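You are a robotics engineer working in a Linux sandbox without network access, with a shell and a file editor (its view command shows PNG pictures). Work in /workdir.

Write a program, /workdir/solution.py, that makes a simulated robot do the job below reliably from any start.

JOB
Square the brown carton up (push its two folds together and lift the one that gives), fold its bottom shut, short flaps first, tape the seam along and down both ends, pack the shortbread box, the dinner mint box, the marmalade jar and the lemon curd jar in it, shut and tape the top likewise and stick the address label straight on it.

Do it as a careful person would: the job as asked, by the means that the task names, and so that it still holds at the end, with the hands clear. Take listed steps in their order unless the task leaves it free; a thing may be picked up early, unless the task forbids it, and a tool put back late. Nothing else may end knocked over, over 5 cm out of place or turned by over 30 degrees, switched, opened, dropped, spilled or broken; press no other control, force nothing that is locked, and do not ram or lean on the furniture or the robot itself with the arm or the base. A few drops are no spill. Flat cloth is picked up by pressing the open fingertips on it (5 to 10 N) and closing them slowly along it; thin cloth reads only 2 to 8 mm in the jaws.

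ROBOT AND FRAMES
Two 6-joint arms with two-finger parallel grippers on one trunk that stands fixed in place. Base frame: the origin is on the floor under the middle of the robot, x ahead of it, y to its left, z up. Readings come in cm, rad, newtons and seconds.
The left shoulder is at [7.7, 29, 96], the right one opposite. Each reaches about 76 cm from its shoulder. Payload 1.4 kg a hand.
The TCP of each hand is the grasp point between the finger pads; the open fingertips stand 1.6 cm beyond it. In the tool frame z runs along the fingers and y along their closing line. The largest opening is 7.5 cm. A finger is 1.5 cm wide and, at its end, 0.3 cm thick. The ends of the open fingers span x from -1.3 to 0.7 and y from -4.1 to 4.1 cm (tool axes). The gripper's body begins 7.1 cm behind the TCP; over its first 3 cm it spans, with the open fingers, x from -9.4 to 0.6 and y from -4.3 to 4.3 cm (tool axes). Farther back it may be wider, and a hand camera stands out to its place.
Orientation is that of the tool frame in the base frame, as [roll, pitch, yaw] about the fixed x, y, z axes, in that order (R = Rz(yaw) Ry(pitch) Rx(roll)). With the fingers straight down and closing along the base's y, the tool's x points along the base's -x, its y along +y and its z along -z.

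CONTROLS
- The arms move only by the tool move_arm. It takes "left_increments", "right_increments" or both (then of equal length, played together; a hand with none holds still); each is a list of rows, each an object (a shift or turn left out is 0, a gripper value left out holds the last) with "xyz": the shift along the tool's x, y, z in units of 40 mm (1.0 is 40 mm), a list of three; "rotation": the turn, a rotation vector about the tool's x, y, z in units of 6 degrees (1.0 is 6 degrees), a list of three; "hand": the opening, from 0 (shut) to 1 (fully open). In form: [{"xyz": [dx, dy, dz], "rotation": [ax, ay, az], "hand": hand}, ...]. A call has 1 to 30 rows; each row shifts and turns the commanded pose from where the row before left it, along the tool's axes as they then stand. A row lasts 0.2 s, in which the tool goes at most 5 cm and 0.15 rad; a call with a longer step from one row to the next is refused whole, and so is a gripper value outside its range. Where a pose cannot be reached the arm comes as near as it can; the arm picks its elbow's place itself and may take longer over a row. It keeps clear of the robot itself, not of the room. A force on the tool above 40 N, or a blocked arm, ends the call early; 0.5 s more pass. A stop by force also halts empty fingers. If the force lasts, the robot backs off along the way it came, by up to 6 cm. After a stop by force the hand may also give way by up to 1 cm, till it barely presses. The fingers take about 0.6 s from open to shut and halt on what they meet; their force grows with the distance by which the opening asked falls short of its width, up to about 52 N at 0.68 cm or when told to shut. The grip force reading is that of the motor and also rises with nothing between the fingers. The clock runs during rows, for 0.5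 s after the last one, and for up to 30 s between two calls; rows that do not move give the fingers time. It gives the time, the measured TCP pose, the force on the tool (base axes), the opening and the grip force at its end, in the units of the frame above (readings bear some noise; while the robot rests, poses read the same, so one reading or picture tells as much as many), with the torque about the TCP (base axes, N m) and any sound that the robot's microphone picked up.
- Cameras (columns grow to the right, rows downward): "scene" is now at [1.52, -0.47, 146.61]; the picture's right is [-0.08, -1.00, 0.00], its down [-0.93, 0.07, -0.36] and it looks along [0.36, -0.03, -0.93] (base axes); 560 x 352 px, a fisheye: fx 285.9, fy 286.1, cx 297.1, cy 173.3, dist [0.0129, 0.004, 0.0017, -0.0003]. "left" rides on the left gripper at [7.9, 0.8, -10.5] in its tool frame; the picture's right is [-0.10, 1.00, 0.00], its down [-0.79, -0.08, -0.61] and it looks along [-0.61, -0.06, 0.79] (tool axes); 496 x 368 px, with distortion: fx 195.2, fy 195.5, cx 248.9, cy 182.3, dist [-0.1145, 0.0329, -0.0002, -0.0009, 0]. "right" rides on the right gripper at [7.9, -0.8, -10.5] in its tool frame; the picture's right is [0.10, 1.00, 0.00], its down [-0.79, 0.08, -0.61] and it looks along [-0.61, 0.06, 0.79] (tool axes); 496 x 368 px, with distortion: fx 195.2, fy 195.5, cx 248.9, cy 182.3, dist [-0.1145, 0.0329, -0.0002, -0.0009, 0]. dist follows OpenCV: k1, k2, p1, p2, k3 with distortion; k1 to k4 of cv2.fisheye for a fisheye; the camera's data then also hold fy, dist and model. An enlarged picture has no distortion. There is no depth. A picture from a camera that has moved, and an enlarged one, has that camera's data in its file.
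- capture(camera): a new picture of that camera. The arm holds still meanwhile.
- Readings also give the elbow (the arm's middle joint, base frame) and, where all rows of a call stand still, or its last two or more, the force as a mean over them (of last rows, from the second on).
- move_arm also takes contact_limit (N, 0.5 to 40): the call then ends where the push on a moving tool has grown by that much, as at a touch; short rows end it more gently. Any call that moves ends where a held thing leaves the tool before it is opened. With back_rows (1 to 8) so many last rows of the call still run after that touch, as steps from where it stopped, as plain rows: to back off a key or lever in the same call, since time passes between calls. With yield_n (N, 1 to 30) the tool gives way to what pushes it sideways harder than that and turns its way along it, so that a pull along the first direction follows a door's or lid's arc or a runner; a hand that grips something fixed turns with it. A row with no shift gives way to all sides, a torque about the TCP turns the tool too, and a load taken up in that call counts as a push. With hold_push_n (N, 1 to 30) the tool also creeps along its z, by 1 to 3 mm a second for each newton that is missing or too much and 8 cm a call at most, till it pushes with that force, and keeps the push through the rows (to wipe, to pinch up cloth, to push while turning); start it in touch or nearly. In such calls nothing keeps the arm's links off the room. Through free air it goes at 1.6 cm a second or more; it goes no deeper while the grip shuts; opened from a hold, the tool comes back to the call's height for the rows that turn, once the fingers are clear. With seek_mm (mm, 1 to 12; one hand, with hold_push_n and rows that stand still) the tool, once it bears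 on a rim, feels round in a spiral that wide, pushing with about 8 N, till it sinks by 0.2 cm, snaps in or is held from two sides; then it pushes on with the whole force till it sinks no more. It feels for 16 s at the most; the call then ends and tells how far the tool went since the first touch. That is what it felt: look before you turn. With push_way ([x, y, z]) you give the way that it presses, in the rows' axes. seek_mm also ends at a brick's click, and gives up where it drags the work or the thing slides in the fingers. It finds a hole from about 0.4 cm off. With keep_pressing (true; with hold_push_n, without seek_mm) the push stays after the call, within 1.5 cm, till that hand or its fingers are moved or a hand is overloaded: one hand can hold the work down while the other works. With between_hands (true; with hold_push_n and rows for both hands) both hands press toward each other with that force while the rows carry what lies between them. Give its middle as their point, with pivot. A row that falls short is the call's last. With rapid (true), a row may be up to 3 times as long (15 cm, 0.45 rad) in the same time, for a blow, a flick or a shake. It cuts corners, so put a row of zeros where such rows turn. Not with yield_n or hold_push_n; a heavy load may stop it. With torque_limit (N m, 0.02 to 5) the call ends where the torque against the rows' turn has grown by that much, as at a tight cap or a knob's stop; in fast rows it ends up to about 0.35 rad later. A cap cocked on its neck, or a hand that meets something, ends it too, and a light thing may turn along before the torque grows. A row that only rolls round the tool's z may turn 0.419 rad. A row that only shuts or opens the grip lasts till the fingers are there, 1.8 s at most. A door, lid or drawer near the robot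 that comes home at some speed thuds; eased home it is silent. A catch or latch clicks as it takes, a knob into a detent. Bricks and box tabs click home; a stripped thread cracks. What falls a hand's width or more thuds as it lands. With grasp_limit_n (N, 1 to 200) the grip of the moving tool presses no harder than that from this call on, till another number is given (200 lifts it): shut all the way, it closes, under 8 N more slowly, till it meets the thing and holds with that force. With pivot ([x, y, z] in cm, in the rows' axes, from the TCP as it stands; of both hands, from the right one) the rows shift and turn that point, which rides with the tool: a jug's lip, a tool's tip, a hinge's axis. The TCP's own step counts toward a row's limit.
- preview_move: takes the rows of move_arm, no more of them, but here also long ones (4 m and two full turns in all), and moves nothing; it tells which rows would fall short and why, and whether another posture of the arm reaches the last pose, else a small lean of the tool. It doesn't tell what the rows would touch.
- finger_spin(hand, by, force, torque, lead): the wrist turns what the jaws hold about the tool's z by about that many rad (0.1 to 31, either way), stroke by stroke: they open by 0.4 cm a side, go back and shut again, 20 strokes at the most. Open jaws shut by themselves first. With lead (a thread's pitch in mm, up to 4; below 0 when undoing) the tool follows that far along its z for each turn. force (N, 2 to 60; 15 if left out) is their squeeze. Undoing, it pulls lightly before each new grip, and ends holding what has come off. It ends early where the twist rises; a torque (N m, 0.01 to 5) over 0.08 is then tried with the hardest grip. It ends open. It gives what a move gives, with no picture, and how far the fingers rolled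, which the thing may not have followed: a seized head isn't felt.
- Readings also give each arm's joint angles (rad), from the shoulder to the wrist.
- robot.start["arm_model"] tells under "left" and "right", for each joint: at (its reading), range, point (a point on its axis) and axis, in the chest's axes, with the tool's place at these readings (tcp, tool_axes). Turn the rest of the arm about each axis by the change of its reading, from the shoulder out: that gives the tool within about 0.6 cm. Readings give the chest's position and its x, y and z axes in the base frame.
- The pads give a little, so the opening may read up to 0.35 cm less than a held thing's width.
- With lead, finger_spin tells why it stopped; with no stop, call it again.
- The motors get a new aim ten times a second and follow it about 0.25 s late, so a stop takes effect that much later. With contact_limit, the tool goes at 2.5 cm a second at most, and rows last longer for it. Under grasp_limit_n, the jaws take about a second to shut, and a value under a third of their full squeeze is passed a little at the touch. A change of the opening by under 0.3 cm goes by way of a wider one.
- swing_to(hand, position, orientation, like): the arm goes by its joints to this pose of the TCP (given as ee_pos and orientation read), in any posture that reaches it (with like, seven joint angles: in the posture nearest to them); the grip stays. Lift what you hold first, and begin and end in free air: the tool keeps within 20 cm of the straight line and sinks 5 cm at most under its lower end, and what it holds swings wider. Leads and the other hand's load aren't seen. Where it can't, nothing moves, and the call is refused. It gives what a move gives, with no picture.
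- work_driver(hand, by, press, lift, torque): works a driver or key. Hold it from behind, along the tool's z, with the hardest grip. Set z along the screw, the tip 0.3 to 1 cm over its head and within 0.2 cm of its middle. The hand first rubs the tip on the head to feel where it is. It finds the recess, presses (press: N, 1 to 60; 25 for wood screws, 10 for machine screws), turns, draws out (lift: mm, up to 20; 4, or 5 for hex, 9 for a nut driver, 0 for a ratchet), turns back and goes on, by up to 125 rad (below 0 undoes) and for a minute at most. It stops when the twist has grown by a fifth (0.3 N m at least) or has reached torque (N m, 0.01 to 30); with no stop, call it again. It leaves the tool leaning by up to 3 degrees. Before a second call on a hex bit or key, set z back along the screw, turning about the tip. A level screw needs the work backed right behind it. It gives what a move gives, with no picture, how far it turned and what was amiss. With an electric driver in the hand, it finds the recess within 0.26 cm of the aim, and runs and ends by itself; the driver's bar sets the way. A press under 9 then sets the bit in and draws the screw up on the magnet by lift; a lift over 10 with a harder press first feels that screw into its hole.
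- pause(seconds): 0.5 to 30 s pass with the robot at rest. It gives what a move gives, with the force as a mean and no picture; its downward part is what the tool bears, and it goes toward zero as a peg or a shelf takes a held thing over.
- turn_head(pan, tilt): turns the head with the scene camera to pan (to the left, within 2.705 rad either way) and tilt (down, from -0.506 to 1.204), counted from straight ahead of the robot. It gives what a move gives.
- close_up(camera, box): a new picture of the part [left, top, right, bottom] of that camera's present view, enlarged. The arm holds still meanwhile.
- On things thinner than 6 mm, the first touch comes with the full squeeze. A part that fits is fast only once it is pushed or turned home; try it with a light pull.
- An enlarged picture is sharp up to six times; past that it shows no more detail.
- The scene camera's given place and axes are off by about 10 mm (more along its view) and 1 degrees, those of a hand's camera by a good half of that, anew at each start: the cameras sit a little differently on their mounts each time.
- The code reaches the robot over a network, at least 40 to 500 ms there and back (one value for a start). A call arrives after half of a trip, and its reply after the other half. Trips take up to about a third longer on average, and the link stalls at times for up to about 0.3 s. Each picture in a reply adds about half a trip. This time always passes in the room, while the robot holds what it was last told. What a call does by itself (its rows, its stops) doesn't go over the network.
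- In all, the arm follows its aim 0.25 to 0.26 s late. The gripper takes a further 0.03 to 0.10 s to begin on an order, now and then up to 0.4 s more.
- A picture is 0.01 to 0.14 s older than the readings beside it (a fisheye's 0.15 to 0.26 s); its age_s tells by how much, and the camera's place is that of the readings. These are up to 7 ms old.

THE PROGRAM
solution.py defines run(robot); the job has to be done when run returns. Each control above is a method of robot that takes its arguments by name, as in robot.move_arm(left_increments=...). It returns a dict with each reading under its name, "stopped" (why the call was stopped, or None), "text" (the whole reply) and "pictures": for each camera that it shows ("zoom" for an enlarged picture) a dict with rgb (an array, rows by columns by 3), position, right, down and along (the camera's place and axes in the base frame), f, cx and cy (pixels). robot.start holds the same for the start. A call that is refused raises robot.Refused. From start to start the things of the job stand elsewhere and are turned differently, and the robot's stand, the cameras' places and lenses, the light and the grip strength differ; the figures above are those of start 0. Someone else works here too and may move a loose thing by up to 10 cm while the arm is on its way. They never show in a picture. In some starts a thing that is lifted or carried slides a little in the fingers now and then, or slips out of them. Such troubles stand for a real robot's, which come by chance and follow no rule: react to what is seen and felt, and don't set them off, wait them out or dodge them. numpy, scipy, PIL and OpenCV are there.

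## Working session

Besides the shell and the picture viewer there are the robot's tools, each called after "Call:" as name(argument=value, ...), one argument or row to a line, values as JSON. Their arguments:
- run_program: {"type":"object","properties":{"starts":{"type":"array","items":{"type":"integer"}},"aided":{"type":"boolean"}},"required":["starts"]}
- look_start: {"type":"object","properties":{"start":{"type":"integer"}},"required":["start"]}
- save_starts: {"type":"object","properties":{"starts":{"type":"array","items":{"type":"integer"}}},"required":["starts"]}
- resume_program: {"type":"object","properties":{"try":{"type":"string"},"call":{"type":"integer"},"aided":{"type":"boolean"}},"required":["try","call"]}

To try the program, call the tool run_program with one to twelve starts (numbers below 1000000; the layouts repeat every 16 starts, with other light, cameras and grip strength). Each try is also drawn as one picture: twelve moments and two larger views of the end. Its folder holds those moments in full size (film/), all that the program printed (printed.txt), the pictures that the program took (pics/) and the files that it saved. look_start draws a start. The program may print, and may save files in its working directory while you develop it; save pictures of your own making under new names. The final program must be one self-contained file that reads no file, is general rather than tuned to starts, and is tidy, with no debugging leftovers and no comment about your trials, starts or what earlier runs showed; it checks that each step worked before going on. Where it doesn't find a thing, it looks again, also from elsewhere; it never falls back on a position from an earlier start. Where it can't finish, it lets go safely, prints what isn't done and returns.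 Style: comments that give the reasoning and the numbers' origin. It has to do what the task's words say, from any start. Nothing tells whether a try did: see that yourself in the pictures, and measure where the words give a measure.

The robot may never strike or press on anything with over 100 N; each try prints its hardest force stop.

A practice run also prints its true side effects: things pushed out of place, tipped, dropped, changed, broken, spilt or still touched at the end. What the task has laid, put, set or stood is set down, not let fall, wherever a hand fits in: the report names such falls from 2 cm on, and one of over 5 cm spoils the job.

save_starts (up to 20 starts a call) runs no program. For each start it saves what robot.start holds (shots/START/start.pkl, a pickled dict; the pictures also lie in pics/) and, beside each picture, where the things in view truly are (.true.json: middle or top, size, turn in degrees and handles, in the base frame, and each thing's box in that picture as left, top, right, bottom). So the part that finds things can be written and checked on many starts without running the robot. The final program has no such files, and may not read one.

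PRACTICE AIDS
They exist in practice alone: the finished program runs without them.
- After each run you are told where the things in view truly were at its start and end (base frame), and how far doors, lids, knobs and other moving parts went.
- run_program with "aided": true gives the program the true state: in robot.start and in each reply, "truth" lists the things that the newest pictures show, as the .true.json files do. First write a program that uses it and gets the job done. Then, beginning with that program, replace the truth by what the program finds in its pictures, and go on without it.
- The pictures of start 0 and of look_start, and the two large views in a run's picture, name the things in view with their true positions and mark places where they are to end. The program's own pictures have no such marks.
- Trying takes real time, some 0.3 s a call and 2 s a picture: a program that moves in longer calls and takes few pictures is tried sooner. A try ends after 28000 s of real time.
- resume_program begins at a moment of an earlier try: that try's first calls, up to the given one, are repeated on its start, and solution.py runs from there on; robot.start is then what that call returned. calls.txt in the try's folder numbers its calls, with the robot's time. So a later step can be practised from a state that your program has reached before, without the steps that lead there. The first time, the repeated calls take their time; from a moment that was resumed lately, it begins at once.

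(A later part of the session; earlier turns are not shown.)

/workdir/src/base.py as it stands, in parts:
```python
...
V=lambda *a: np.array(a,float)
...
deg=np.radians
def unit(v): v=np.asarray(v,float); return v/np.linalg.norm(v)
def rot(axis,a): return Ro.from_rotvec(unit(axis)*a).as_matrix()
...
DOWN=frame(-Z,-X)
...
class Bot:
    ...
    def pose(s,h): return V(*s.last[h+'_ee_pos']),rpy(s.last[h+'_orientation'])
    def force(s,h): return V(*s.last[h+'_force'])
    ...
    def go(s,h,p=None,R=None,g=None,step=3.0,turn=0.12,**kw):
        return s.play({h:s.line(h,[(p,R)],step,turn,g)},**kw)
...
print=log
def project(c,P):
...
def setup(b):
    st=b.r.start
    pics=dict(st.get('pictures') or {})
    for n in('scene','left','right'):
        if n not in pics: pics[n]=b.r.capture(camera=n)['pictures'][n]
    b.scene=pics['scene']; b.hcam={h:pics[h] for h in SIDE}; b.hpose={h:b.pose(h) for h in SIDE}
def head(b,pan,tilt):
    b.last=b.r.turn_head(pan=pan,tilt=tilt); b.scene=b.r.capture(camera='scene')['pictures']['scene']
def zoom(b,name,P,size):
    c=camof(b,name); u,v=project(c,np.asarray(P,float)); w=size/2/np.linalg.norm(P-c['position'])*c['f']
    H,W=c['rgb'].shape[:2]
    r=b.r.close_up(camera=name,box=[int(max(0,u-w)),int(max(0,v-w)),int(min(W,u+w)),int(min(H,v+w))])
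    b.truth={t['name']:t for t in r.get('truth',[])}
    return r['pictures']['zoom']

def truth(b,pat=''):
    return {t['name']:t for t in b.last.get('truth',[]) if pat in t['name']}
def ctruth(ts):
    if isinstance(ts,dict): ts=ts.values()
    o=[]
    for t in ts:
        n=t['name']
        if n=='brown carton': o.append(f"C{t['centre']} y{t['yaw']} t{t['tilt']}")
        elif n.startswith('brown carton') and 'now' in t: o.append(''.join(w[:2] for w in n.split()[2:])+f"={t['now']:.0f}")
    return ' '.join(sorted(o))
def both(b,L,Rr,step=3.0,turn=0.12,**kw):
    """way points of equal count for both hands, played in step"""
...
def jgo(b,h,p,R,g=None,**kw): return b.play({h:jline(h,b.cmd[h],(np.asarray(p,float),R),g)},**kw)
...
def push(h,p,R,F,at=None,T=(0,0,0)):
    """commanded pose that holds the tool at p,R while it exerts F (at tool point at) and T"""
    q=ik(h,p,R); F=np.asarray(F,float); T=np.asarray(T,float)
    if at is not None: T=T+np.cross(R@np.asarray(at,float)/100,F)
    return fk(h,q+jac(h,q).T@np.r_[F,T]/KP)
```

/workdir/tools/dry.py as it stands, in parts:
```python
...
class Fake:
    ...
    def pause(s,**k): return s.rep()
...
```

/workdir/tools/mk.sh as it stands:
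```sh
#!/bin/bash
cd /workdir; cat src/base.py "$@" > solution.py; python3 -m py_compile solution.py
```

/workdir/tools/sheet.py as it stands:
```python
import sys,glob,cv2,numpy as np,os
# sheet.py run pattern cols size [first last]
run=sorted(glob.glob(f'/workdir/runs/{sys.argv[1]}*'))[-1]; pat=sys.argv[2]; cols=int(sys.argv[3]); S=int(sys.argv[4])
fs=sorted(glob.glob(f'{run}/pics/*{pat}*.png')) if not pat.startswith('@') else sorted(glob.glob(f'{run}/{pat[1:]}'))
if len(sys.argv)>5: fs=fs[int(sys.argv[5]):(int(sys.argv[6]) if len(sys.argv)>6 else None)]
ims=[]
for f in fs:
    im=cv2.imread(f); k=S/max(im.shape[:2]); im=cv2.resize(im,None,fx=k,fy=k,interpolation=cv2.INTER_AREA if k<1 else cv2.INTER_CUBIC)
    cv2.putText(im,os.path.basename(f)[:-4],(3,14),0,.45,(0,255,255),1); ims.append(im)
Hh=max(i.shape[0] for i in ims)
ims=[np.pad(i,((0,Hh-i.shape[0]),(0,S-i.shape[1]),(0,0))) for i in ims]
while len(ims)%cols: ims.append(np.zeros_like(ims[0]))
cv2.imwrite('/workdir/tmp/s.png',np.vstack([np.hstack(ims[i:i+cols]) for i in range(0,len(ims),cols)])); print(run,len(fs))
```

```bash
cd /workdir; cat > exp/e8.py <<'E'
def run(robot):
    b=Bot(robot); setup(b)
    head(b,0,1.0)
    O=V(41.5,-5,74); TIP=V(0,0,1.5)
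    RL=rot(X,deg(-10))@DOWN; RR=rot(X,deg(10))@DOWN
    tip=lambda p,R,y=0: p-R@V(0,y,1.6)
    tz=lambda h:(b.pose(h)[0]+b.pose(h)[1]@V(0,0,1.6))
    jgo(b,'left',V(32,20,98),DOWN,g=0)
    both(b,[(tip(O+V(0,17.4,9),RL),RL,0),(tip(O+V(0,17.4,1),RL),RL,0)],[(tip(O+V(0,-30.4,9),RR),RR,0),(tip(O+V(0,-30.4,0),RR),RR,0),])
    b.go('right',tip(O+V(0,-26.2,0),RR),step=1)
    O[1]=truth(b)['brown carton left wall']['centre'][1]-3.5; print(O)
    RL=rot(X,deg(-28))@DOWN; RR=rot(X,deg(28))@DOWN
    both(b,[(tip(O+V(0,13.2,1),RL),RL,0),(tip(O+V(0,13.2,-.8),RL),RL,0)],[(tip(O+V(0,-30.2,1),RR),RR,0),(tip(O+V(0,-30.2,-.8),RR),RR,0),])
    z0=[tz('left')[2]-74,tz('right')[2]-74]; print('table',z0)
    def sq(F,th,back=0,zl=.3):
        RL=rot(X,deg(-28-max(0,th-70)*.7))@DOWN; RR=rot(X,deg(28+max(0,th-60)*.3))@DOWN
        pl=O+V(0,12.2,zl+z0[0]); pr=O+V(0,-12.2-17*np.cos(deg(th)),.3+17*np.sin(deg(th))+z0[1]); u=unit(pl-pr)
        L=push('left',tip(pl+Y*back,RL),RL,-F*u,TIP); R=push('right',tip(pr-back*u,RR),RR,F*u,TIP)
        ok=both(b,[L],[R],step=3)
        t=truth(b)
        print(F,th,'L',tz('left')-V(0,0,74+z0[0]),b.force('left'),'R',tz('right')-V(0,0,74+z0[1]),b.force('right'),[(k[13:],v['centre'],v.get('now'),v.get('tilt')) for k,v in t.items() if k.endswith(('t wall','carton'))][:2])
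    sq(0,2,.8); sq(5,2); sq(26,2); sq(26,6); sq(20,13); sq(10,25)
    for th in (40,55,70,80,90): sq(4,th)
    zoom(b,'scene',O+V(0,-4,8),50)
    for th in (90,80,70,60,50): sq(0,th,1.5)
    for th in (60,75,90,100,110,120): sq(3,th)
    zoom(b,'scene',O+V(0,-4,8),50)
    for th in (115,100,90,80,70,60): sq(0,th,1.5)
    b.last=robot.pause(seconds=5); print(ctruth(truth(b)))
    zoom(b,'scene',O+V(0,-4,8),50)
E
tools/mk.sh exp/e8.py; python3 tools/dry.py 13
```

```text
dry ok 42 s 34 calls
```

Call:
run_program(
  starts=[13],
  aided=true,
)

```text
start 13: the program ran to its end; ended at 48 s after 38 calls; force stops 0; side effects: none; picture: runs/011_start13/film.png
truly, at the start (base frame, cm): brown carton middle [42.5, -5.0, 74.2], turned -90.0 degrees; shortbread box middle [48.6, 15.2, 75.8], turned 42.0 degrees; brown carton inside top [38.0, -5.0, 82.8], turned -90.0 degrees; dinner mint box middle [65.8, -5.0, 75.5], turned -11.0 degrees; marmalade jar middle [62.7, 18.8, 77.0], turned 77.0 degrees; lemon curd jar middle [41.0, 27.8, 77.0], turned -74.0 degrees; address label middle [63.5, -28.5, 81.5], turned -90.0 degrees; brown carton front bottom flap middle [33.1, -5.0, 74.2], turned to 0.0 degrees (shut 90.0, open 0.0); brown carton back bottom flap middle [33.1, -22.0, 75.2], turned to 0.0 degrees (shut 90.0, open 0.0); brown carton left bottom flap middle [33.5, -1.5, 74.9], turned to 0.0 degrees (shut 90.0, open 0.0); brown carton back wall middle [42.5, -22.0, 75.2], turned to 178.0 degrees (shut 90.0, open 0.0); brown carton left wall middle [42.5, -1.5, 74.9], turned to 2.0 degrees (shut 90.0, open 0.0); microwave timer dial middle [53.0, 41.7, 100.7], turned to 0.0 degrees (shut 0.0, open 300.0); microwave power dial middle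 [53.0, 41.7, 110.4], turned to 180.0 degrees (shut 0.0, open 180.0); brown carton front top flap middle [51.9, -5.0, 74.2], turned to 0.0 degrees (shut 90.0, open 0.0); brown carton back top flap middle [51.9, -22.0, 75.2], turned to 0.0 degrees (shut 90.0, open 0.0)
truly, at the end (base frame, cm): brown carton middle [42.7, -1.4, 74.2], turned -91.0 degrees; shortbread box middle [49.1, 17.5, 75.8], turned 39.0 degrees; brown carton inside top [38.2, -1.3, 82.8], turned -91.0 degrees; dinner mint box middle [65.8, -5.0, 75.5], turned -11.0 degrees; marmalade jar middle [62.7, 18.8, 77.0], turned 77.0 degrees; lemon curd jar middle [41.0, 27.8, 77.0], turned -74.0 degrees; address label middle [63.5, -28.5, 81.5], turned -90.0 degrees; brown carton left wall middle [42.8, 2.2, 74.9], turned to 2.0 degrees (shut 90.0, open 0.0); brown carton left bottom flap middle [33.8, 2.3, 74.9], turned to 0.0 degrees (shut 90.0, open 0.0); brown carton left top flap middle [51.8, 2.0, 74.9], turned to 0.0 degrees (shut 90.0, open 0.0); brown carton front bottom flap middle [33.3, -1.2, 74.2], turned to 0.0 degrees (shut 90.0, open 0.0); brown carton front top flap middle [52.1, -1.6, 74.2], turned to 0.0 degrees (shut 90.0, open 0.0); brown carton back wall middle [42.3, -18.3, 75.2], turned to 178.0 degrees (shut 90.0, open 0.0); brown carton right bottom flap middle [33.3, -21.7, 74.5], turned to -0.0 degrees (shut 90.0, open 0.0); brown carton back bottom flap middle [32.9, -18.1, 75.2], turned to 0.0 degrees (shut 90.0, open 0.0); brown carton back top flap middle [51.7, -18.5, 75.2], turned to 0.0 degrees (shut 90.0, open 0.0)
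truly, parts that move: brown carton front bottom flap turns from 90 (shut) to 0 (open) degrees: 0 at the start, 0 to 0 on the way, 0 at the end; brown carton back bottom flap turns from 90 (shut) to 0 (open) degrees: 0 at the start, 0 to 0 on the way, 0 at the end; brown carton left bottom flap turns from 90 (shut) to 0 (open) degrees: 0 at the start, 0 to 0 on the way, 0 at the end; brown carton back wall turns from 90 (shut) to 0 (open) degrees: 178 at the start, 178 to 178 on the way, 178 at the end; brown carton left wall turns from 90 (shut) to 0 (open) degrees: 2 at the start, 2 to 2 on the way, 2 at the end; microwave timer dial turns from 0 (shut) to 300 (open) degrees: 0 at the start, 0 to 0 on the way, 0 at the end; microwave power dial turns from 0 (shut) to 180 (open) degrees: 180 at the start, 180 to 180 on the way, 180 at the end; brown carton front top flap turns from 90 (shut) to 0 (open) degrees: 0 at the start, 0 to 0 on the way, 0 at the end
```

```bash
cd /workdir; cat runs/011*/log.txt | sed 's/, None//g'; python3 tools/sheet.py 011 zoom 3 450
```

```text
[41.5 -3.  74. ]
table [np.float64(0.8272107481746218), np.float64(0.005709889605938656)]
0 2 L [41.24  9.81  0.04] [-2.6  0.6 -0.7] R [ 41.23 -33.05   0.51] [ 3.5 -2.8 -3.2] [('', [42.7, -2.5, 74.2], 0), ('left wall', [42.7, 1.0, 74.9], 2.0)]
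5 2 L [41.43  7.13  1.09] [ 2.2  0.5 -0.9] R [ 40.98 -30.35   1.32] [ 5.1 -2.9 -3. ] [('', [42.7, -1.5, 74.2], 0), ('left wall', [42.8, 2.0, 74.9], 2.0)]
26 2 L [40.46 -0.93  6.34] [-6.4  0.9  0. ] R [ 38.97 -21.27   6.03] [ 3.3 -1.8 -1.8] [('', [42.7, -1.4, 74.2], 0), ('left wall', [42.8, 2.2, 74.9], 2.0)]
26 6 L [40.55 -1.28  6.64] [ 1.9  0.2 -0.2] R [ 38.64 -21.17   6.59] [ 6.5 -3.6 -3.6] [('', [42.7, -1.4, 74.2], 0), ('left wall', [42.8, 2.2, 74.9], 2.0)]
20 13 L [41.07  0.48  5.45] [-2.2  0.7  0.2] R [ 39.3  -23.17   7.32] [ 4.8 -0.2 -1.5] [('', [42.7, -1.4, 74.2], 0), ('left wall', [42.8, 2.2, 74.9], 2.0)]
10 25 L [41.72  4.4   2.95] [ 0.8 -1.3  1.3] R [ 40.56 -26.25   8.52] [ 6.8 -0.9 -1.7] [('', [42.7, -1.4, 74.2], 0), ('left wall', [42.8, 2.2, 74.9], 2.0)]
4 40 L [41.79  6.87  1.79] [ 5.8 -0.3 -2.2] R [ 41.04 -26.68  11.32] [ 0.   0.1 -2.8] [('', [42.7, -1.4, 74.2], 0), ('left wall', [42.8, 2.2, 74.9], 2.0)]
4 55 L [41.78  7.08  1.72] [-2.4  0.6  0.8] R [ 41.18 -23.54  14.11] [ 1.5 -1.9 -0.9] [('', [42.7, -1.4, 74.2], 0), ('left wall', [42.8, 2.2, 74.9], 2.0)]
4 70 L [41.79  7.08  1.73] [-0.9 -0.4  0.7] R [ 41.26 -19.98  16.08] [ 8.4 -1.7  0.2] [('', [42.7, -1.4, 74.2], 0), ('left wall', [42.8, 2.2, 74.9], 2.0)]
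4 80 L [41.82  7.43  1.95] [ 5.8 -1.7 -2.8] R [ 41.3  -17.21  16.8 ] [ 0.6 -0.9 -0.3] [('', [42.7, -1.4, 74.2], 0), ('left wall', [42.8, 2.2, 74.9], 2.0)]
4 90 L [41.62  7.6   1.98] [ 5.5 -0.5 -2.3] R [ 41.24 -14.57  16.97] [-5.9  1.1 -1.5] [('', [42.7, -1.4, 74.2], 0), ('left wall', [42.8, 2.2, 74.9], 2.0)]
0 90 L [41.65 10.53  0.55] [ 0.7 -0.4  1.1] R [ 41.33 -16.39  17.92] [-3.1 -0.1 -1.6] [('', [42.7, -1.4, 74.2], 0), ('left wall', [42.8, 2.2, 74.9], 2.0)]
0 80 L [41.51 10.6   0.39] [ 1.   0.5 -0.9] R [ 41.39 -19.29  17.76] [-2.1  1.5 -1.7] [('', [42.7, -1.4, 74.2], 0), ('left wall', [42.8, 2.2, 74.9], 2.0)]
0 70 L [41.38 10.78  0.09] [ 0.3  0.  -1.2] R [ 41.42 -22.23  17.22] [-5.2  2.2 -1.4] [('', [42.7, -1.4, 74.2], 0), ('left wall', [42.8, 2.2, 74.9], 2.0)]
0 60 L [41.38 10.79  0.08] [-1.1  0.7 -1.3] R [ 41.48 -24.98  15.96] [ 2.1 -0.1  2.1] [('', [42.7, -1.4, 74.2], 0), ('left wall', [42.8, 2.2, 74.9], 2.0)]
0 50 L [41.39 10.78  0.08] [ 0.  0. -1.] R [ 41.37 -27.41  14.11] [-0.5  0.8  0.4] [('', [42.7, -1.4, 74.2], 0), ('left wall', [42.8, 2.2, 74.9], 2.0)]
3 60 L [41.41  8.02  1.03] [-1.7  0.  -1. ] R [ 41.28 -23.02  14.96] [-2.9  1.5 -0.8] [('', [42.7, -1.4, 74.2], 0), ('left wall', [42.8, 2.2, 74.9], 2.0)]
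3 75 L [41.68  7.68  1.39] [-5.  -0.1  2.2] R [ 41.23 -18.9   16.36] [ 3.1 -1.   0.5] [('', [42.7, -1.4, 74.2], 0), ('left wall', [42.8, 2.2, 74.9], 2.0)]
3 90 L [41.66  7.94  1.7 ] [ 0.6 -0.4  1. ] R [ 41.34 -14.66  16.93] [-6.3 -0.9 -1.9] [('', [42.7, -1.4, 74.2], 0), ('left wall', [42.8, 2.2, 74.9], 2.0)]
3 100 L [41.58  8.16  1.72] [ 1.6 -0.7  0.9] R [ 41.35 -11.93  16.84] [ 4.5 -0.1  1.4] [('', [42.7, -1.4, 74.2], 0), ('left wall', [42.8, 2.2, 74.9], 2.0)]
3 110 L [41.54  8.26  1.69] [ 4.7 -0.6 -1.4] R [41.36 -9.08 16.17] [-5.3 -1.4 -0.5] [('', [42.7, -1.4, 74.2], 0), ('left wall', [42.8, 2.2, 74.9], 2.0)]
3 120 L [41.57  8.29  2.19] [ 3.   0.1 -0.2] R [41.26 -6.44 14.77] [-1.2 -0.5  2.3] [('', [42.7, -1.4, 74.2], 0), ('left wall', [42.8, 2.2, 74.9], 2.0)]
0 115 L [41.66  9.9   1.46] [-4.2 -2.9  4.2] R [41.35 -9.15 16.46] [-1.9  0.6 -2.3] [('', [42.7, -1.4, 74.2], 0), ('left wall', [42.8, 2.2, 74.9], 2.0)]
0 100 L [41.77 10.56  0.65] [ 5.  -1.3 -3.4] R [ 41.36 -13.31  17.69] [ 6.4  0.8 -0.4] [('', [42.7, -1.4, 74.2], 0), ('left wall', [42.8, 2.2, 74.9], 2.0)]
0 90 L [41.44 10.63  0.18] [ 1.5  1.4 -0.1] R [ 41.23 -16.27  17.84] [-1.1  1.2 -1.2] [('', [42.7, -1.4, 74.2], 0), ('left wall', [42.8, 2.2, 74.9], 2.0)]
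0 80 L [41.23 10.8  -0.04] [-0.3 -0.2 -1.4] R [ 41.39 -19.33  17.77] [-1.1 -0.5 -0.6] [('', [42.7, -1.4, 74.2], 0), ('left wall', [42.8, 2.2, 74.9], 2.0)]
0 70 L [41.27 10.73  0.  ] [ 3.8 -0.6 -2.7] R [ 41.42 -22.24  17.07] [ 0.8  0.9 -0.1] [('', [42.7, -1.4, 74.2], 0), ('left wall', [42.8, 2.2, 74.9], 2.0)]
0 60 L [41.26 10.73 -0.02] [-0.4  0.5  0. ] R [ 41.37 -24.96  15.73] [-0.3  0.7  0.4] [('', [42.7, -1.4, 74.2], 0), ('left wall', [42.8, 2.2, 74.9], 2.0)]
C[42.7, -1.4, 74.2] y-91.0 t0 babofl=0 batofl=0 bawa=178 frbofl=0 frtofl=0 lebofl=0 letofl=0 lewa=2
/workdir/runs/011_start13 3
```

View /workdir/tmp/s.png

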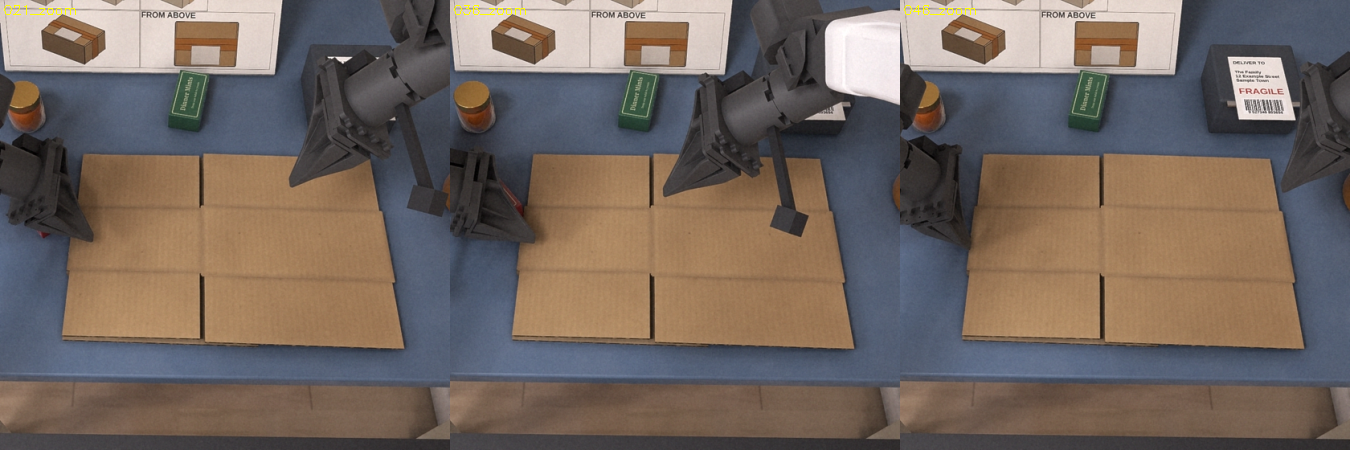

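```bash
cd /workdir; sed -i 's/O=V(41.5,-5,74)/O=V(46.5,0,74)/; s/sq(0,2,.8); sq(5,2);/sq(0,2,.8); sq(0,2,-.5); sq(5,2);/' exp/e8.py; tools/mk.sh exp/e8.py; python3 tools/dry.py 0
```

```text
dry ok 42 s 35 calls
```

Call:
run_program(
  starts=[0],
  aided=true,
)

```text
start 0: the program ran to its end; ended at 43 s after 39 calls; force stops 0; side effects: none; picture: runs/012_start0/film.png
truly, at the start (base frame, cm): shortbread box middle [65.5, 14.0, 75.8], turned 95.0 degrees; brown carton inside top [43.0, 0.0, 82.8], turned -90.0 degrees; dinner mint box middle [66.2, -5.2, 75.5], turned 116.0 degrees; marmalade jar middle [49.9, 34.3, 77.0], turned 111.0 degrees; lemon curd jar middle [41.6, 35.6, 77.0], turned -94.0 degrees; address label middle [68.5, -23.5, 81.5], turned -90.0 degrees; brown carton left bottom flap middle [38.5, 3.5, 74.9], turned to 0.0 degrees (shut 90.0, open 0.0); brown carton front bottom flap middle [38.1, 0.0, 74.2], turned to 0.0 degrees (shut 90.0, open 0.0); brown carton left wall middle [47.5, 3.5, 74.9], turned to 2.0 degrees (shut 90.0, open 0.0); red tape gun middle [51.4, -41.6, 76.9], turned 10.0 degrees; brown carton right bottom flap middle [38.5, -20.5, 74.5], turned to -0.0 degrees (shut 90.0, open 0.0); brown carton left top flap middle [56.5, 3.5, 74.9], turned to 0.0 degrees (shut 90.0, open 0.0); brown carton back bottom flap middle [38.1, -17.0, 75.2], turned to 0.0 degrees (shut 90.0, open 0.0); brown carton back wall middle [47.5, -17.0, 75.2], turned to 178.0 degrees (shut 90.0, open 0.0); microwave timer dial middle [58.0, 46.6, 100.7], turned to 0.0 degrees (shut 0.0, open 300.0); microwave power dial middle [58.0, 46.6, 110.4], turned to 180.0 degrees (shut 0.0, open 180.0)
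truly, at the end (base frame, cm): brown carton middle [48.1, 1.3, 74.2], turned -92.0 degrees; shortbread box middle [65.5, 14.0, 75.8], turned 95.0 degrees; brown carton inside top [43.7, 1.5, 82.8], turned -92.0 degrees; dinner mint box middle [66.2, -5.2, 75.5], turned 116.0 degrees; marmalade jar middle [49.9, 34.3, 77.0], turned 111.0 degrees; lemon curd jar middle [41.6, 35.6, 77.0], turned -94.0 degrees; address label middle [68.5, -23.5, 81.5], turned -90.0 degrees; brown carton back wall middle [47.6, -14.1, 81.7], turned to 155.3 degrees (shut 90.0, open 0.0); brown carton left wall middle [48.3, 5.7, 78.1], turned to 24.7 degrees (shut 90.0, open 0.0); brown carton left bottom flap middle [39.3, 6.0, 78.1], turned to 0.0 degrees (shut 90.0, open 0.0); brown carton right wall middle [47.4, -18.5, 77.8], turned to 24.7 degrees (shut 90.0, open 0.0); brown carton back bottom flap middle [38.2, -13.8, 81.7], turned to 0.0 degrees (shut 90.0, open 0.0); brown carton back top flap middle [57.0, -14.5, 81.7], turned to 0.0 degrees (shut 90.0, open 0.0); brown carton right bottom flap middle [38.4, -18.2, 77.7], turned to -0.0 degrees (shut 90.0, open 0.0); brown carton left top flap middle [57.3, 5.3, 78.1], turned to 0.0 degrees (shut 90.0, open 0.0); brown carton right top flap middle [56.4, -18.8, 77.8], turned to 0.1 degrees (shut 90.0, open 0.0)
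truly, parts that move: brown carton left bottom flap turns from 90 (shut) to 0 (open) degrees: 0 at the start, 0 to 0 on the way, 0 at the end; brown carton front bottom flap turns from 90 (shut) to 0 (open) degrees: 0 at the start, 0 to 0.1 on the way, 0 at the end; brown carton left wall turns from 90 (shut) to 0 (open) degrees: 2 at the start, 2 to 94.4 on the way, 24.7 at the end; brown carton right bottom flap turns from 90 (shut) to 0 (open) degrees: -0 at the start, -0 to -0 on the way, -0 at the end; brown carton left top flap turns from 90 (shut) to 0 (open) degrees: 0 at the start, 0 to 0 on the way, 0 at the end; brown carton back bottom flap turns from 90 (shut) to 0 (open) degrees: 0 at the start, 0 to 0 on the way, 0 at the end; brown carton back wall turns from 90 (shut) to 0 (open) degrees: 178 at the start, 85.6 to 178 on the way, 155.3 at the end; microwave timer dial turns from 0 (shut) to 300 (open) degrees: 0 at the start, 0 to 0 on the way, 0 at the end
```

```bash
cd /workdir; cat runs/012*/log.txt | sed 's/, None//g'; python3 tools/sheet.py 012 zoom 3 450
```

```text
[46.5  2.6 74. ]
table [np.float64(0.3502420627584115), np.float64(-0.04268918949296108)]
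0 2 L [46.47 15.65  0.23] [ 2.9 -1.  -1.6] R [ 46.24 -27.27   0.51] [ 2.1  0.6 -1.9] [('left wall', [48.0, 6.2, 74.9], 2.0)]
0 2 L [46.36 14.59  0.22] [ 5.1  1.3 -1.7] R [ 46.4  -26.17   0.62] [ 3.  -0.6 -1.8] [('left wall', [48.0, 6.3, 74.9], 2.0)]
5 2 L [46.21 14.42  0.25] [-6.5  3.9  1.4] R [ 46.29 -25.95   0.68] [-4.9 -1.4  0.8] [('left wall', [48.0, 6.3, 74.9], 2.0)]
26 2 L [46.01 13.62  0.46] [-1.3 22.8 -0.9] R [ 46.39 -25.17   1.16] [ -2.3 -21.    1.2] [('left wall', [47.9, 6.4, 75.0], 3.2)]
26 6 L [46.   13.59  0.51] [-0.3 21.8 -1.4] R [ 46.3  -25.25   1.72] [  0.1 -22.5  -1. ] [('left wall', [47.9, 6.3, 75.3], 5.1)]
20 13 L [46.22 13.81  0.42] [ 1.2 15.6 -0.9] R [ 46.12 -25.22   3.8 ] [ -0.6 -14.5  -1.7] [('left wall', [48.0, 6.4, 76.4], 12.1)]
10 25 L [46.46 14.11  0.43] [-7.   7.4 -1.3] R [ 46.26 -24.56   7.05] [ 1.  -8.1 -1.9] [('left wall', [48.2, 6.9, 78.1], 23.8)]
4 40 L [46.51 14.58  0.27] [ 8.5  3.9 -2.7] R [ 46.43 -22.83  10.59] [-4.2 -4.6 -1.9] [('left wall', [48.2, 8.0, 79.4], 33.1)]
4 55 L [46.51 14.62  0.25] [ 2.3  1.7 -0.4] R [ 46.5  -19.43  13.53] [ 4.  -4.   0.3] [('left wall', [48.3, 9.7, 81.2], 51.8)]
4 70 L [46.42 14.71  0.26] [-0.5  3.4 -2.1] R [ 46.62 -15.27  15.91] [ 4.4 -3.1  2. ] [('left wall', [48.3, 11.8, 82.5], 68.4)]
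4 80 L [46.75 14.3   1.07] [ 1.3  1.2 -0.9] R [ 46.61 -12.22  17.01] [-4.  -2.8  0.2] [('left wall', [48.6, 13.1, 83.7], 82.7)]
4 90 L [46.59 14.07  1.12] [-0.4  0.5 -0.2] R [46.76 -9.15 17.3 ] [ 0.6 -2.   1.7] [('left wall', [48.6, 14.4, 83.9], 94.4)]
0 90 L [46.56 16.37  0.23] [-6.2 -1.6  0.9] R [ 46.51 -10.91  17.45] [-0.8 -0.8 -0.8] [('', [48.0, 3.9, 74.3], 1), ('left wall', [48.5, 14.4, 82.9], 79.1)]
0 80 L [46.59 16.21  0.23] [ 2.   0.  -1.8] R [ 46.6  -13.72  17.47] [8.1 0.8 0.3] [('', [48.0, 3.9, 74.2], 0), ('left wall', [48.2, 8.3, 78.2], 25.7)]
0 70 L [46.58 16.23  0.17] [ 2.2  0.5 -0.1] R [ 46.72 -16.69  16.74] [9.4 0.8 2. ] [('', [48.0, 3.9, 74.2], 0), ('left wall', [48.2, 8.3, 78.2], 25.7)]
0 60 L [46.56 16.21  0.17] [0.5 0.  0.1] R [ 46.69 -19.34  15.65] [0.1 0.4 1.3] [('', [48.0, 3.9, 74.2], 0), ('left wall', [48.2, 8.3, 78.2], 25.7)]
0 50 L [46.56 16.21  0.17] [0.  0.3 0.3] R [ 46.6  -21.82  14.13] [0.4 0.2 1.9] [('', [48.0, 3.9, 74.2], 0), ('left wall', [48.2, 8.3, 78.2], 25.7)]
3 60 L [46.33 13.69  0.69] [-8.   0.5  2.3] R [ 46.16 -17.06  14.59] [-0.7 -0.4 -1. ] [('', [48.0, 1.7, 74.4], 1), ('left wall', [48.2, 6.1, 78.5], 25.6)]
3 75 L [46.53 13.4   1.12] [ 1.7 -0.8 -0.1] R [ 46.08 -13.24  16.25] [ 2.9 -0.1  0.2] [('', [48.1, 1.3, 74.5], 2), ('left wall', [48.3, 5.5, 78.6], 24.8)]
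3 90 L [46.62 13.57  1.63] [-0.1  0.6  1. ] R [46.22 -9.1  16.83] [-1.1 -0.3  0.3] [('', [48.1, 1.3, 74.2], 0), ('left wall', [48.3, 5.7, 78.1], 24.7)]
3 100 L [46.41 13.56  1.7 ] [-8.3 -1.8  2.7] R [46.33 -6.44 17.01] [2.9 0.6 1.4] [('', [48.1, 1.3, 74.2], 0), ('left wall', [48.3, 5.7, 78.1], 24.7)]
3 110 L [46.43 13.8   1.73] [-4.3 -0.9  1.6] R [46.37 -3.59 16.08] [-7.4 -0.7 -0.4] [('', [48.1, 1.3, 74.2], 0), ('left wall', [48.3, 5.7, 78.1], 24.7)]
3 120 L [46.51 13.93  1.83] [ 0.3 -0.9  0.9] R [46.2  -0.89 14.7 ] [ 2.  -0.3  0.9] [('', [48.1, 1.3, 74.2], 0), ('left wall', [48.3, 5.7, 78.1], 24.7)]
0 115 L [46.53 16.26  0.4 ] [-2.5 -2.2  1.1] R [46.27 -3.53 16.34] [5.1 1.6 0.3] [('', [48.1, 1.3, 74.2], 0), ('left wall', [48.3, 5.7, 78.1], 24.7)]
0 100 L [46.55 16.24  0.39] [ 8.6  2.7 -5.6] R [46.29 -7.9  17.39] [ 0.5  0.6 -0.9] [('', [48.1, 1.3, 74.2], 0), ('left wall', [48.3, 5.7, 78.1], 24.7)]
0 90 L [46.55 16.38  0.29] [-5.9 -1.8  0.7] R [ 46.28 -10.75  17.7 ] [8.6 2.6 0.5] [('', [48.1, 1.3, 74.2], 0), ('left wall', [48.3, 5.7, 78.1], 24.7)]
0 80 L [46.54 16.14  0.24] [0.1 0.6 0.9] R [ 46.35 -13.72  17.52] [8.9 0.4 0.4] [('', [48.1, 1.3, 74.2], 0), ('left wall', [48.3, 5.7, 78.1], 24.7)]
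0 70 L [46.59 16.21  0.17] [-5.   0.2  1.1] R [ 46.36 -16.6   16.8 ] [-5.2 -0.1 -1.5] [('', [48.1, 1.3, 74.2], 0), ('left wall', [48.3, 5.7, 78.1], 24.7)]
0 60 L [46.49 16.16  0.18] [ 0.7  0.  -0.8] R [ 46.43 -19.21  15.77] [7.1 0.4 0.4] [('', [48.1, 1.3, 74.2], 0), ('left wall', [48.3, 5.7, 78.1], 24.7)]
C[48.1, 1.3, 74.2] y-92.0 t0 babofl=0 batofl=0 bawa=155 frbofl=0 frtofl=0 lebofl=0 letofl=0 lewa=25 ribofl=-0
/workdir/runs/012_start0 3
```

View /workdir/tmp/s.png

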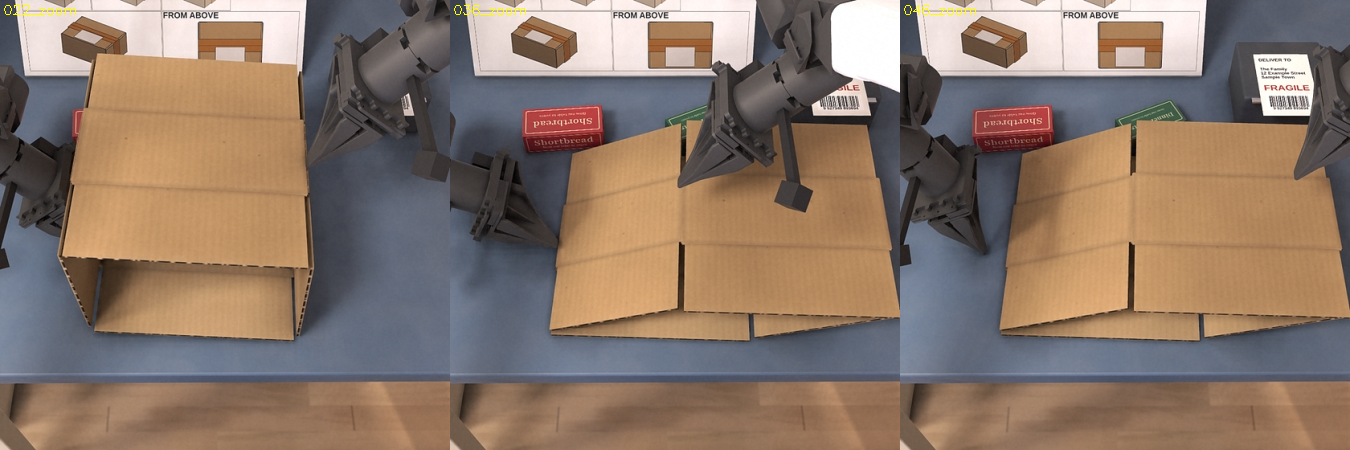

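```bash
cd /workdir; cat > tools/rect.py <<'E'
import sys; sys.path.insert(0,'/workdir/src')
from base import *
import builtins; print=builtins.print
def load(f):
    c=json.load(open(f[:-4]+'.json')); c={k:(np.array(v) if isinstance(v,list) else v) for k,v in c.items()}; c['rgb']=cv2.imread(f)[:,:,::-1].copy(); return c
def rect(c,O,ex,ey,xr,yr,ppc):
    xs=np.arange(xr[0],xr[1],1/ppc); ys=np.arange(yr[1],yr[0],-1/ppc)
    P=O+xs[None,:,None]*ex+ys[:,None,None]*ey
    uv=project(c,P.reshape(-1,3)).reshape(len(ys),len(xs),2).astype(np.float32)
    return cv2.remap(c['rgb'],uv[...,0],uv[...,1],cv2.INTER_CUBIC)
def gridon(im,xr,yr,ppc,step=1):
    im=np.ascontiguousarray((255*(im/255.)**.7).astype(np.uint8))
    for x in range(int(np.ceil(xr[0]/step))*step,int(xr[1])+1,step):
        for y in range(int(np.ceil(yr[0]/step))*step,int(yr[1])+1,step):
            q=(int((x-xr[0])*ppc),int((yr[1]-y)*ppc)); big=x%(5*step)==0 and y%(5*step)==0
            cv2.circle(im,q,2 if big else 0,(0,255,0),-1)
            if big: cv2.putText(im,f'{x},{y}',(q[0]+3,q[1]-3),0,.4,(0,255,0),1)
    return im
E
python3 - <<'E'
import sys; sys.path.insert(0,'tools')
from rect import *
Rg=rot(Z,deg(10)); out=[]
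for f in ['runs/005_start0/pics/003_zoom.png','runs/005_start0/pics/005_zoom.png','runs/005_start0/pics/007_zoom.png']:
    c=load(f); out.append(gridon(rect(c,V(51.4,-41.6,79.4),Rg[:,0],Rg[:,1],(-18,18),(-7,8),28),(-18,18),(-7,8),28))
cv2.imwrite('tmp/s.png',np.vstack(out)[:,:,::-1])
c=pickle.load(open('shots/0/start.pkl','rb'))['pictures']['scene']
a=gridon(rect(c,V(0,0,89),-Y,X,(-50,50),(-15,25),8),(-50,50),(-15,25),8,2)
d=gridon(rect(c,V(0,0,74),-Y,X,(-50,70),(20,100),6.666),(-50,70),(20,100),6.666,2)
cv2.imwrite('tmp/a.png',np.vstack([a[:,:800],d[:,:800]])[:,:,::-1])
E
```

```text
(no output)
```

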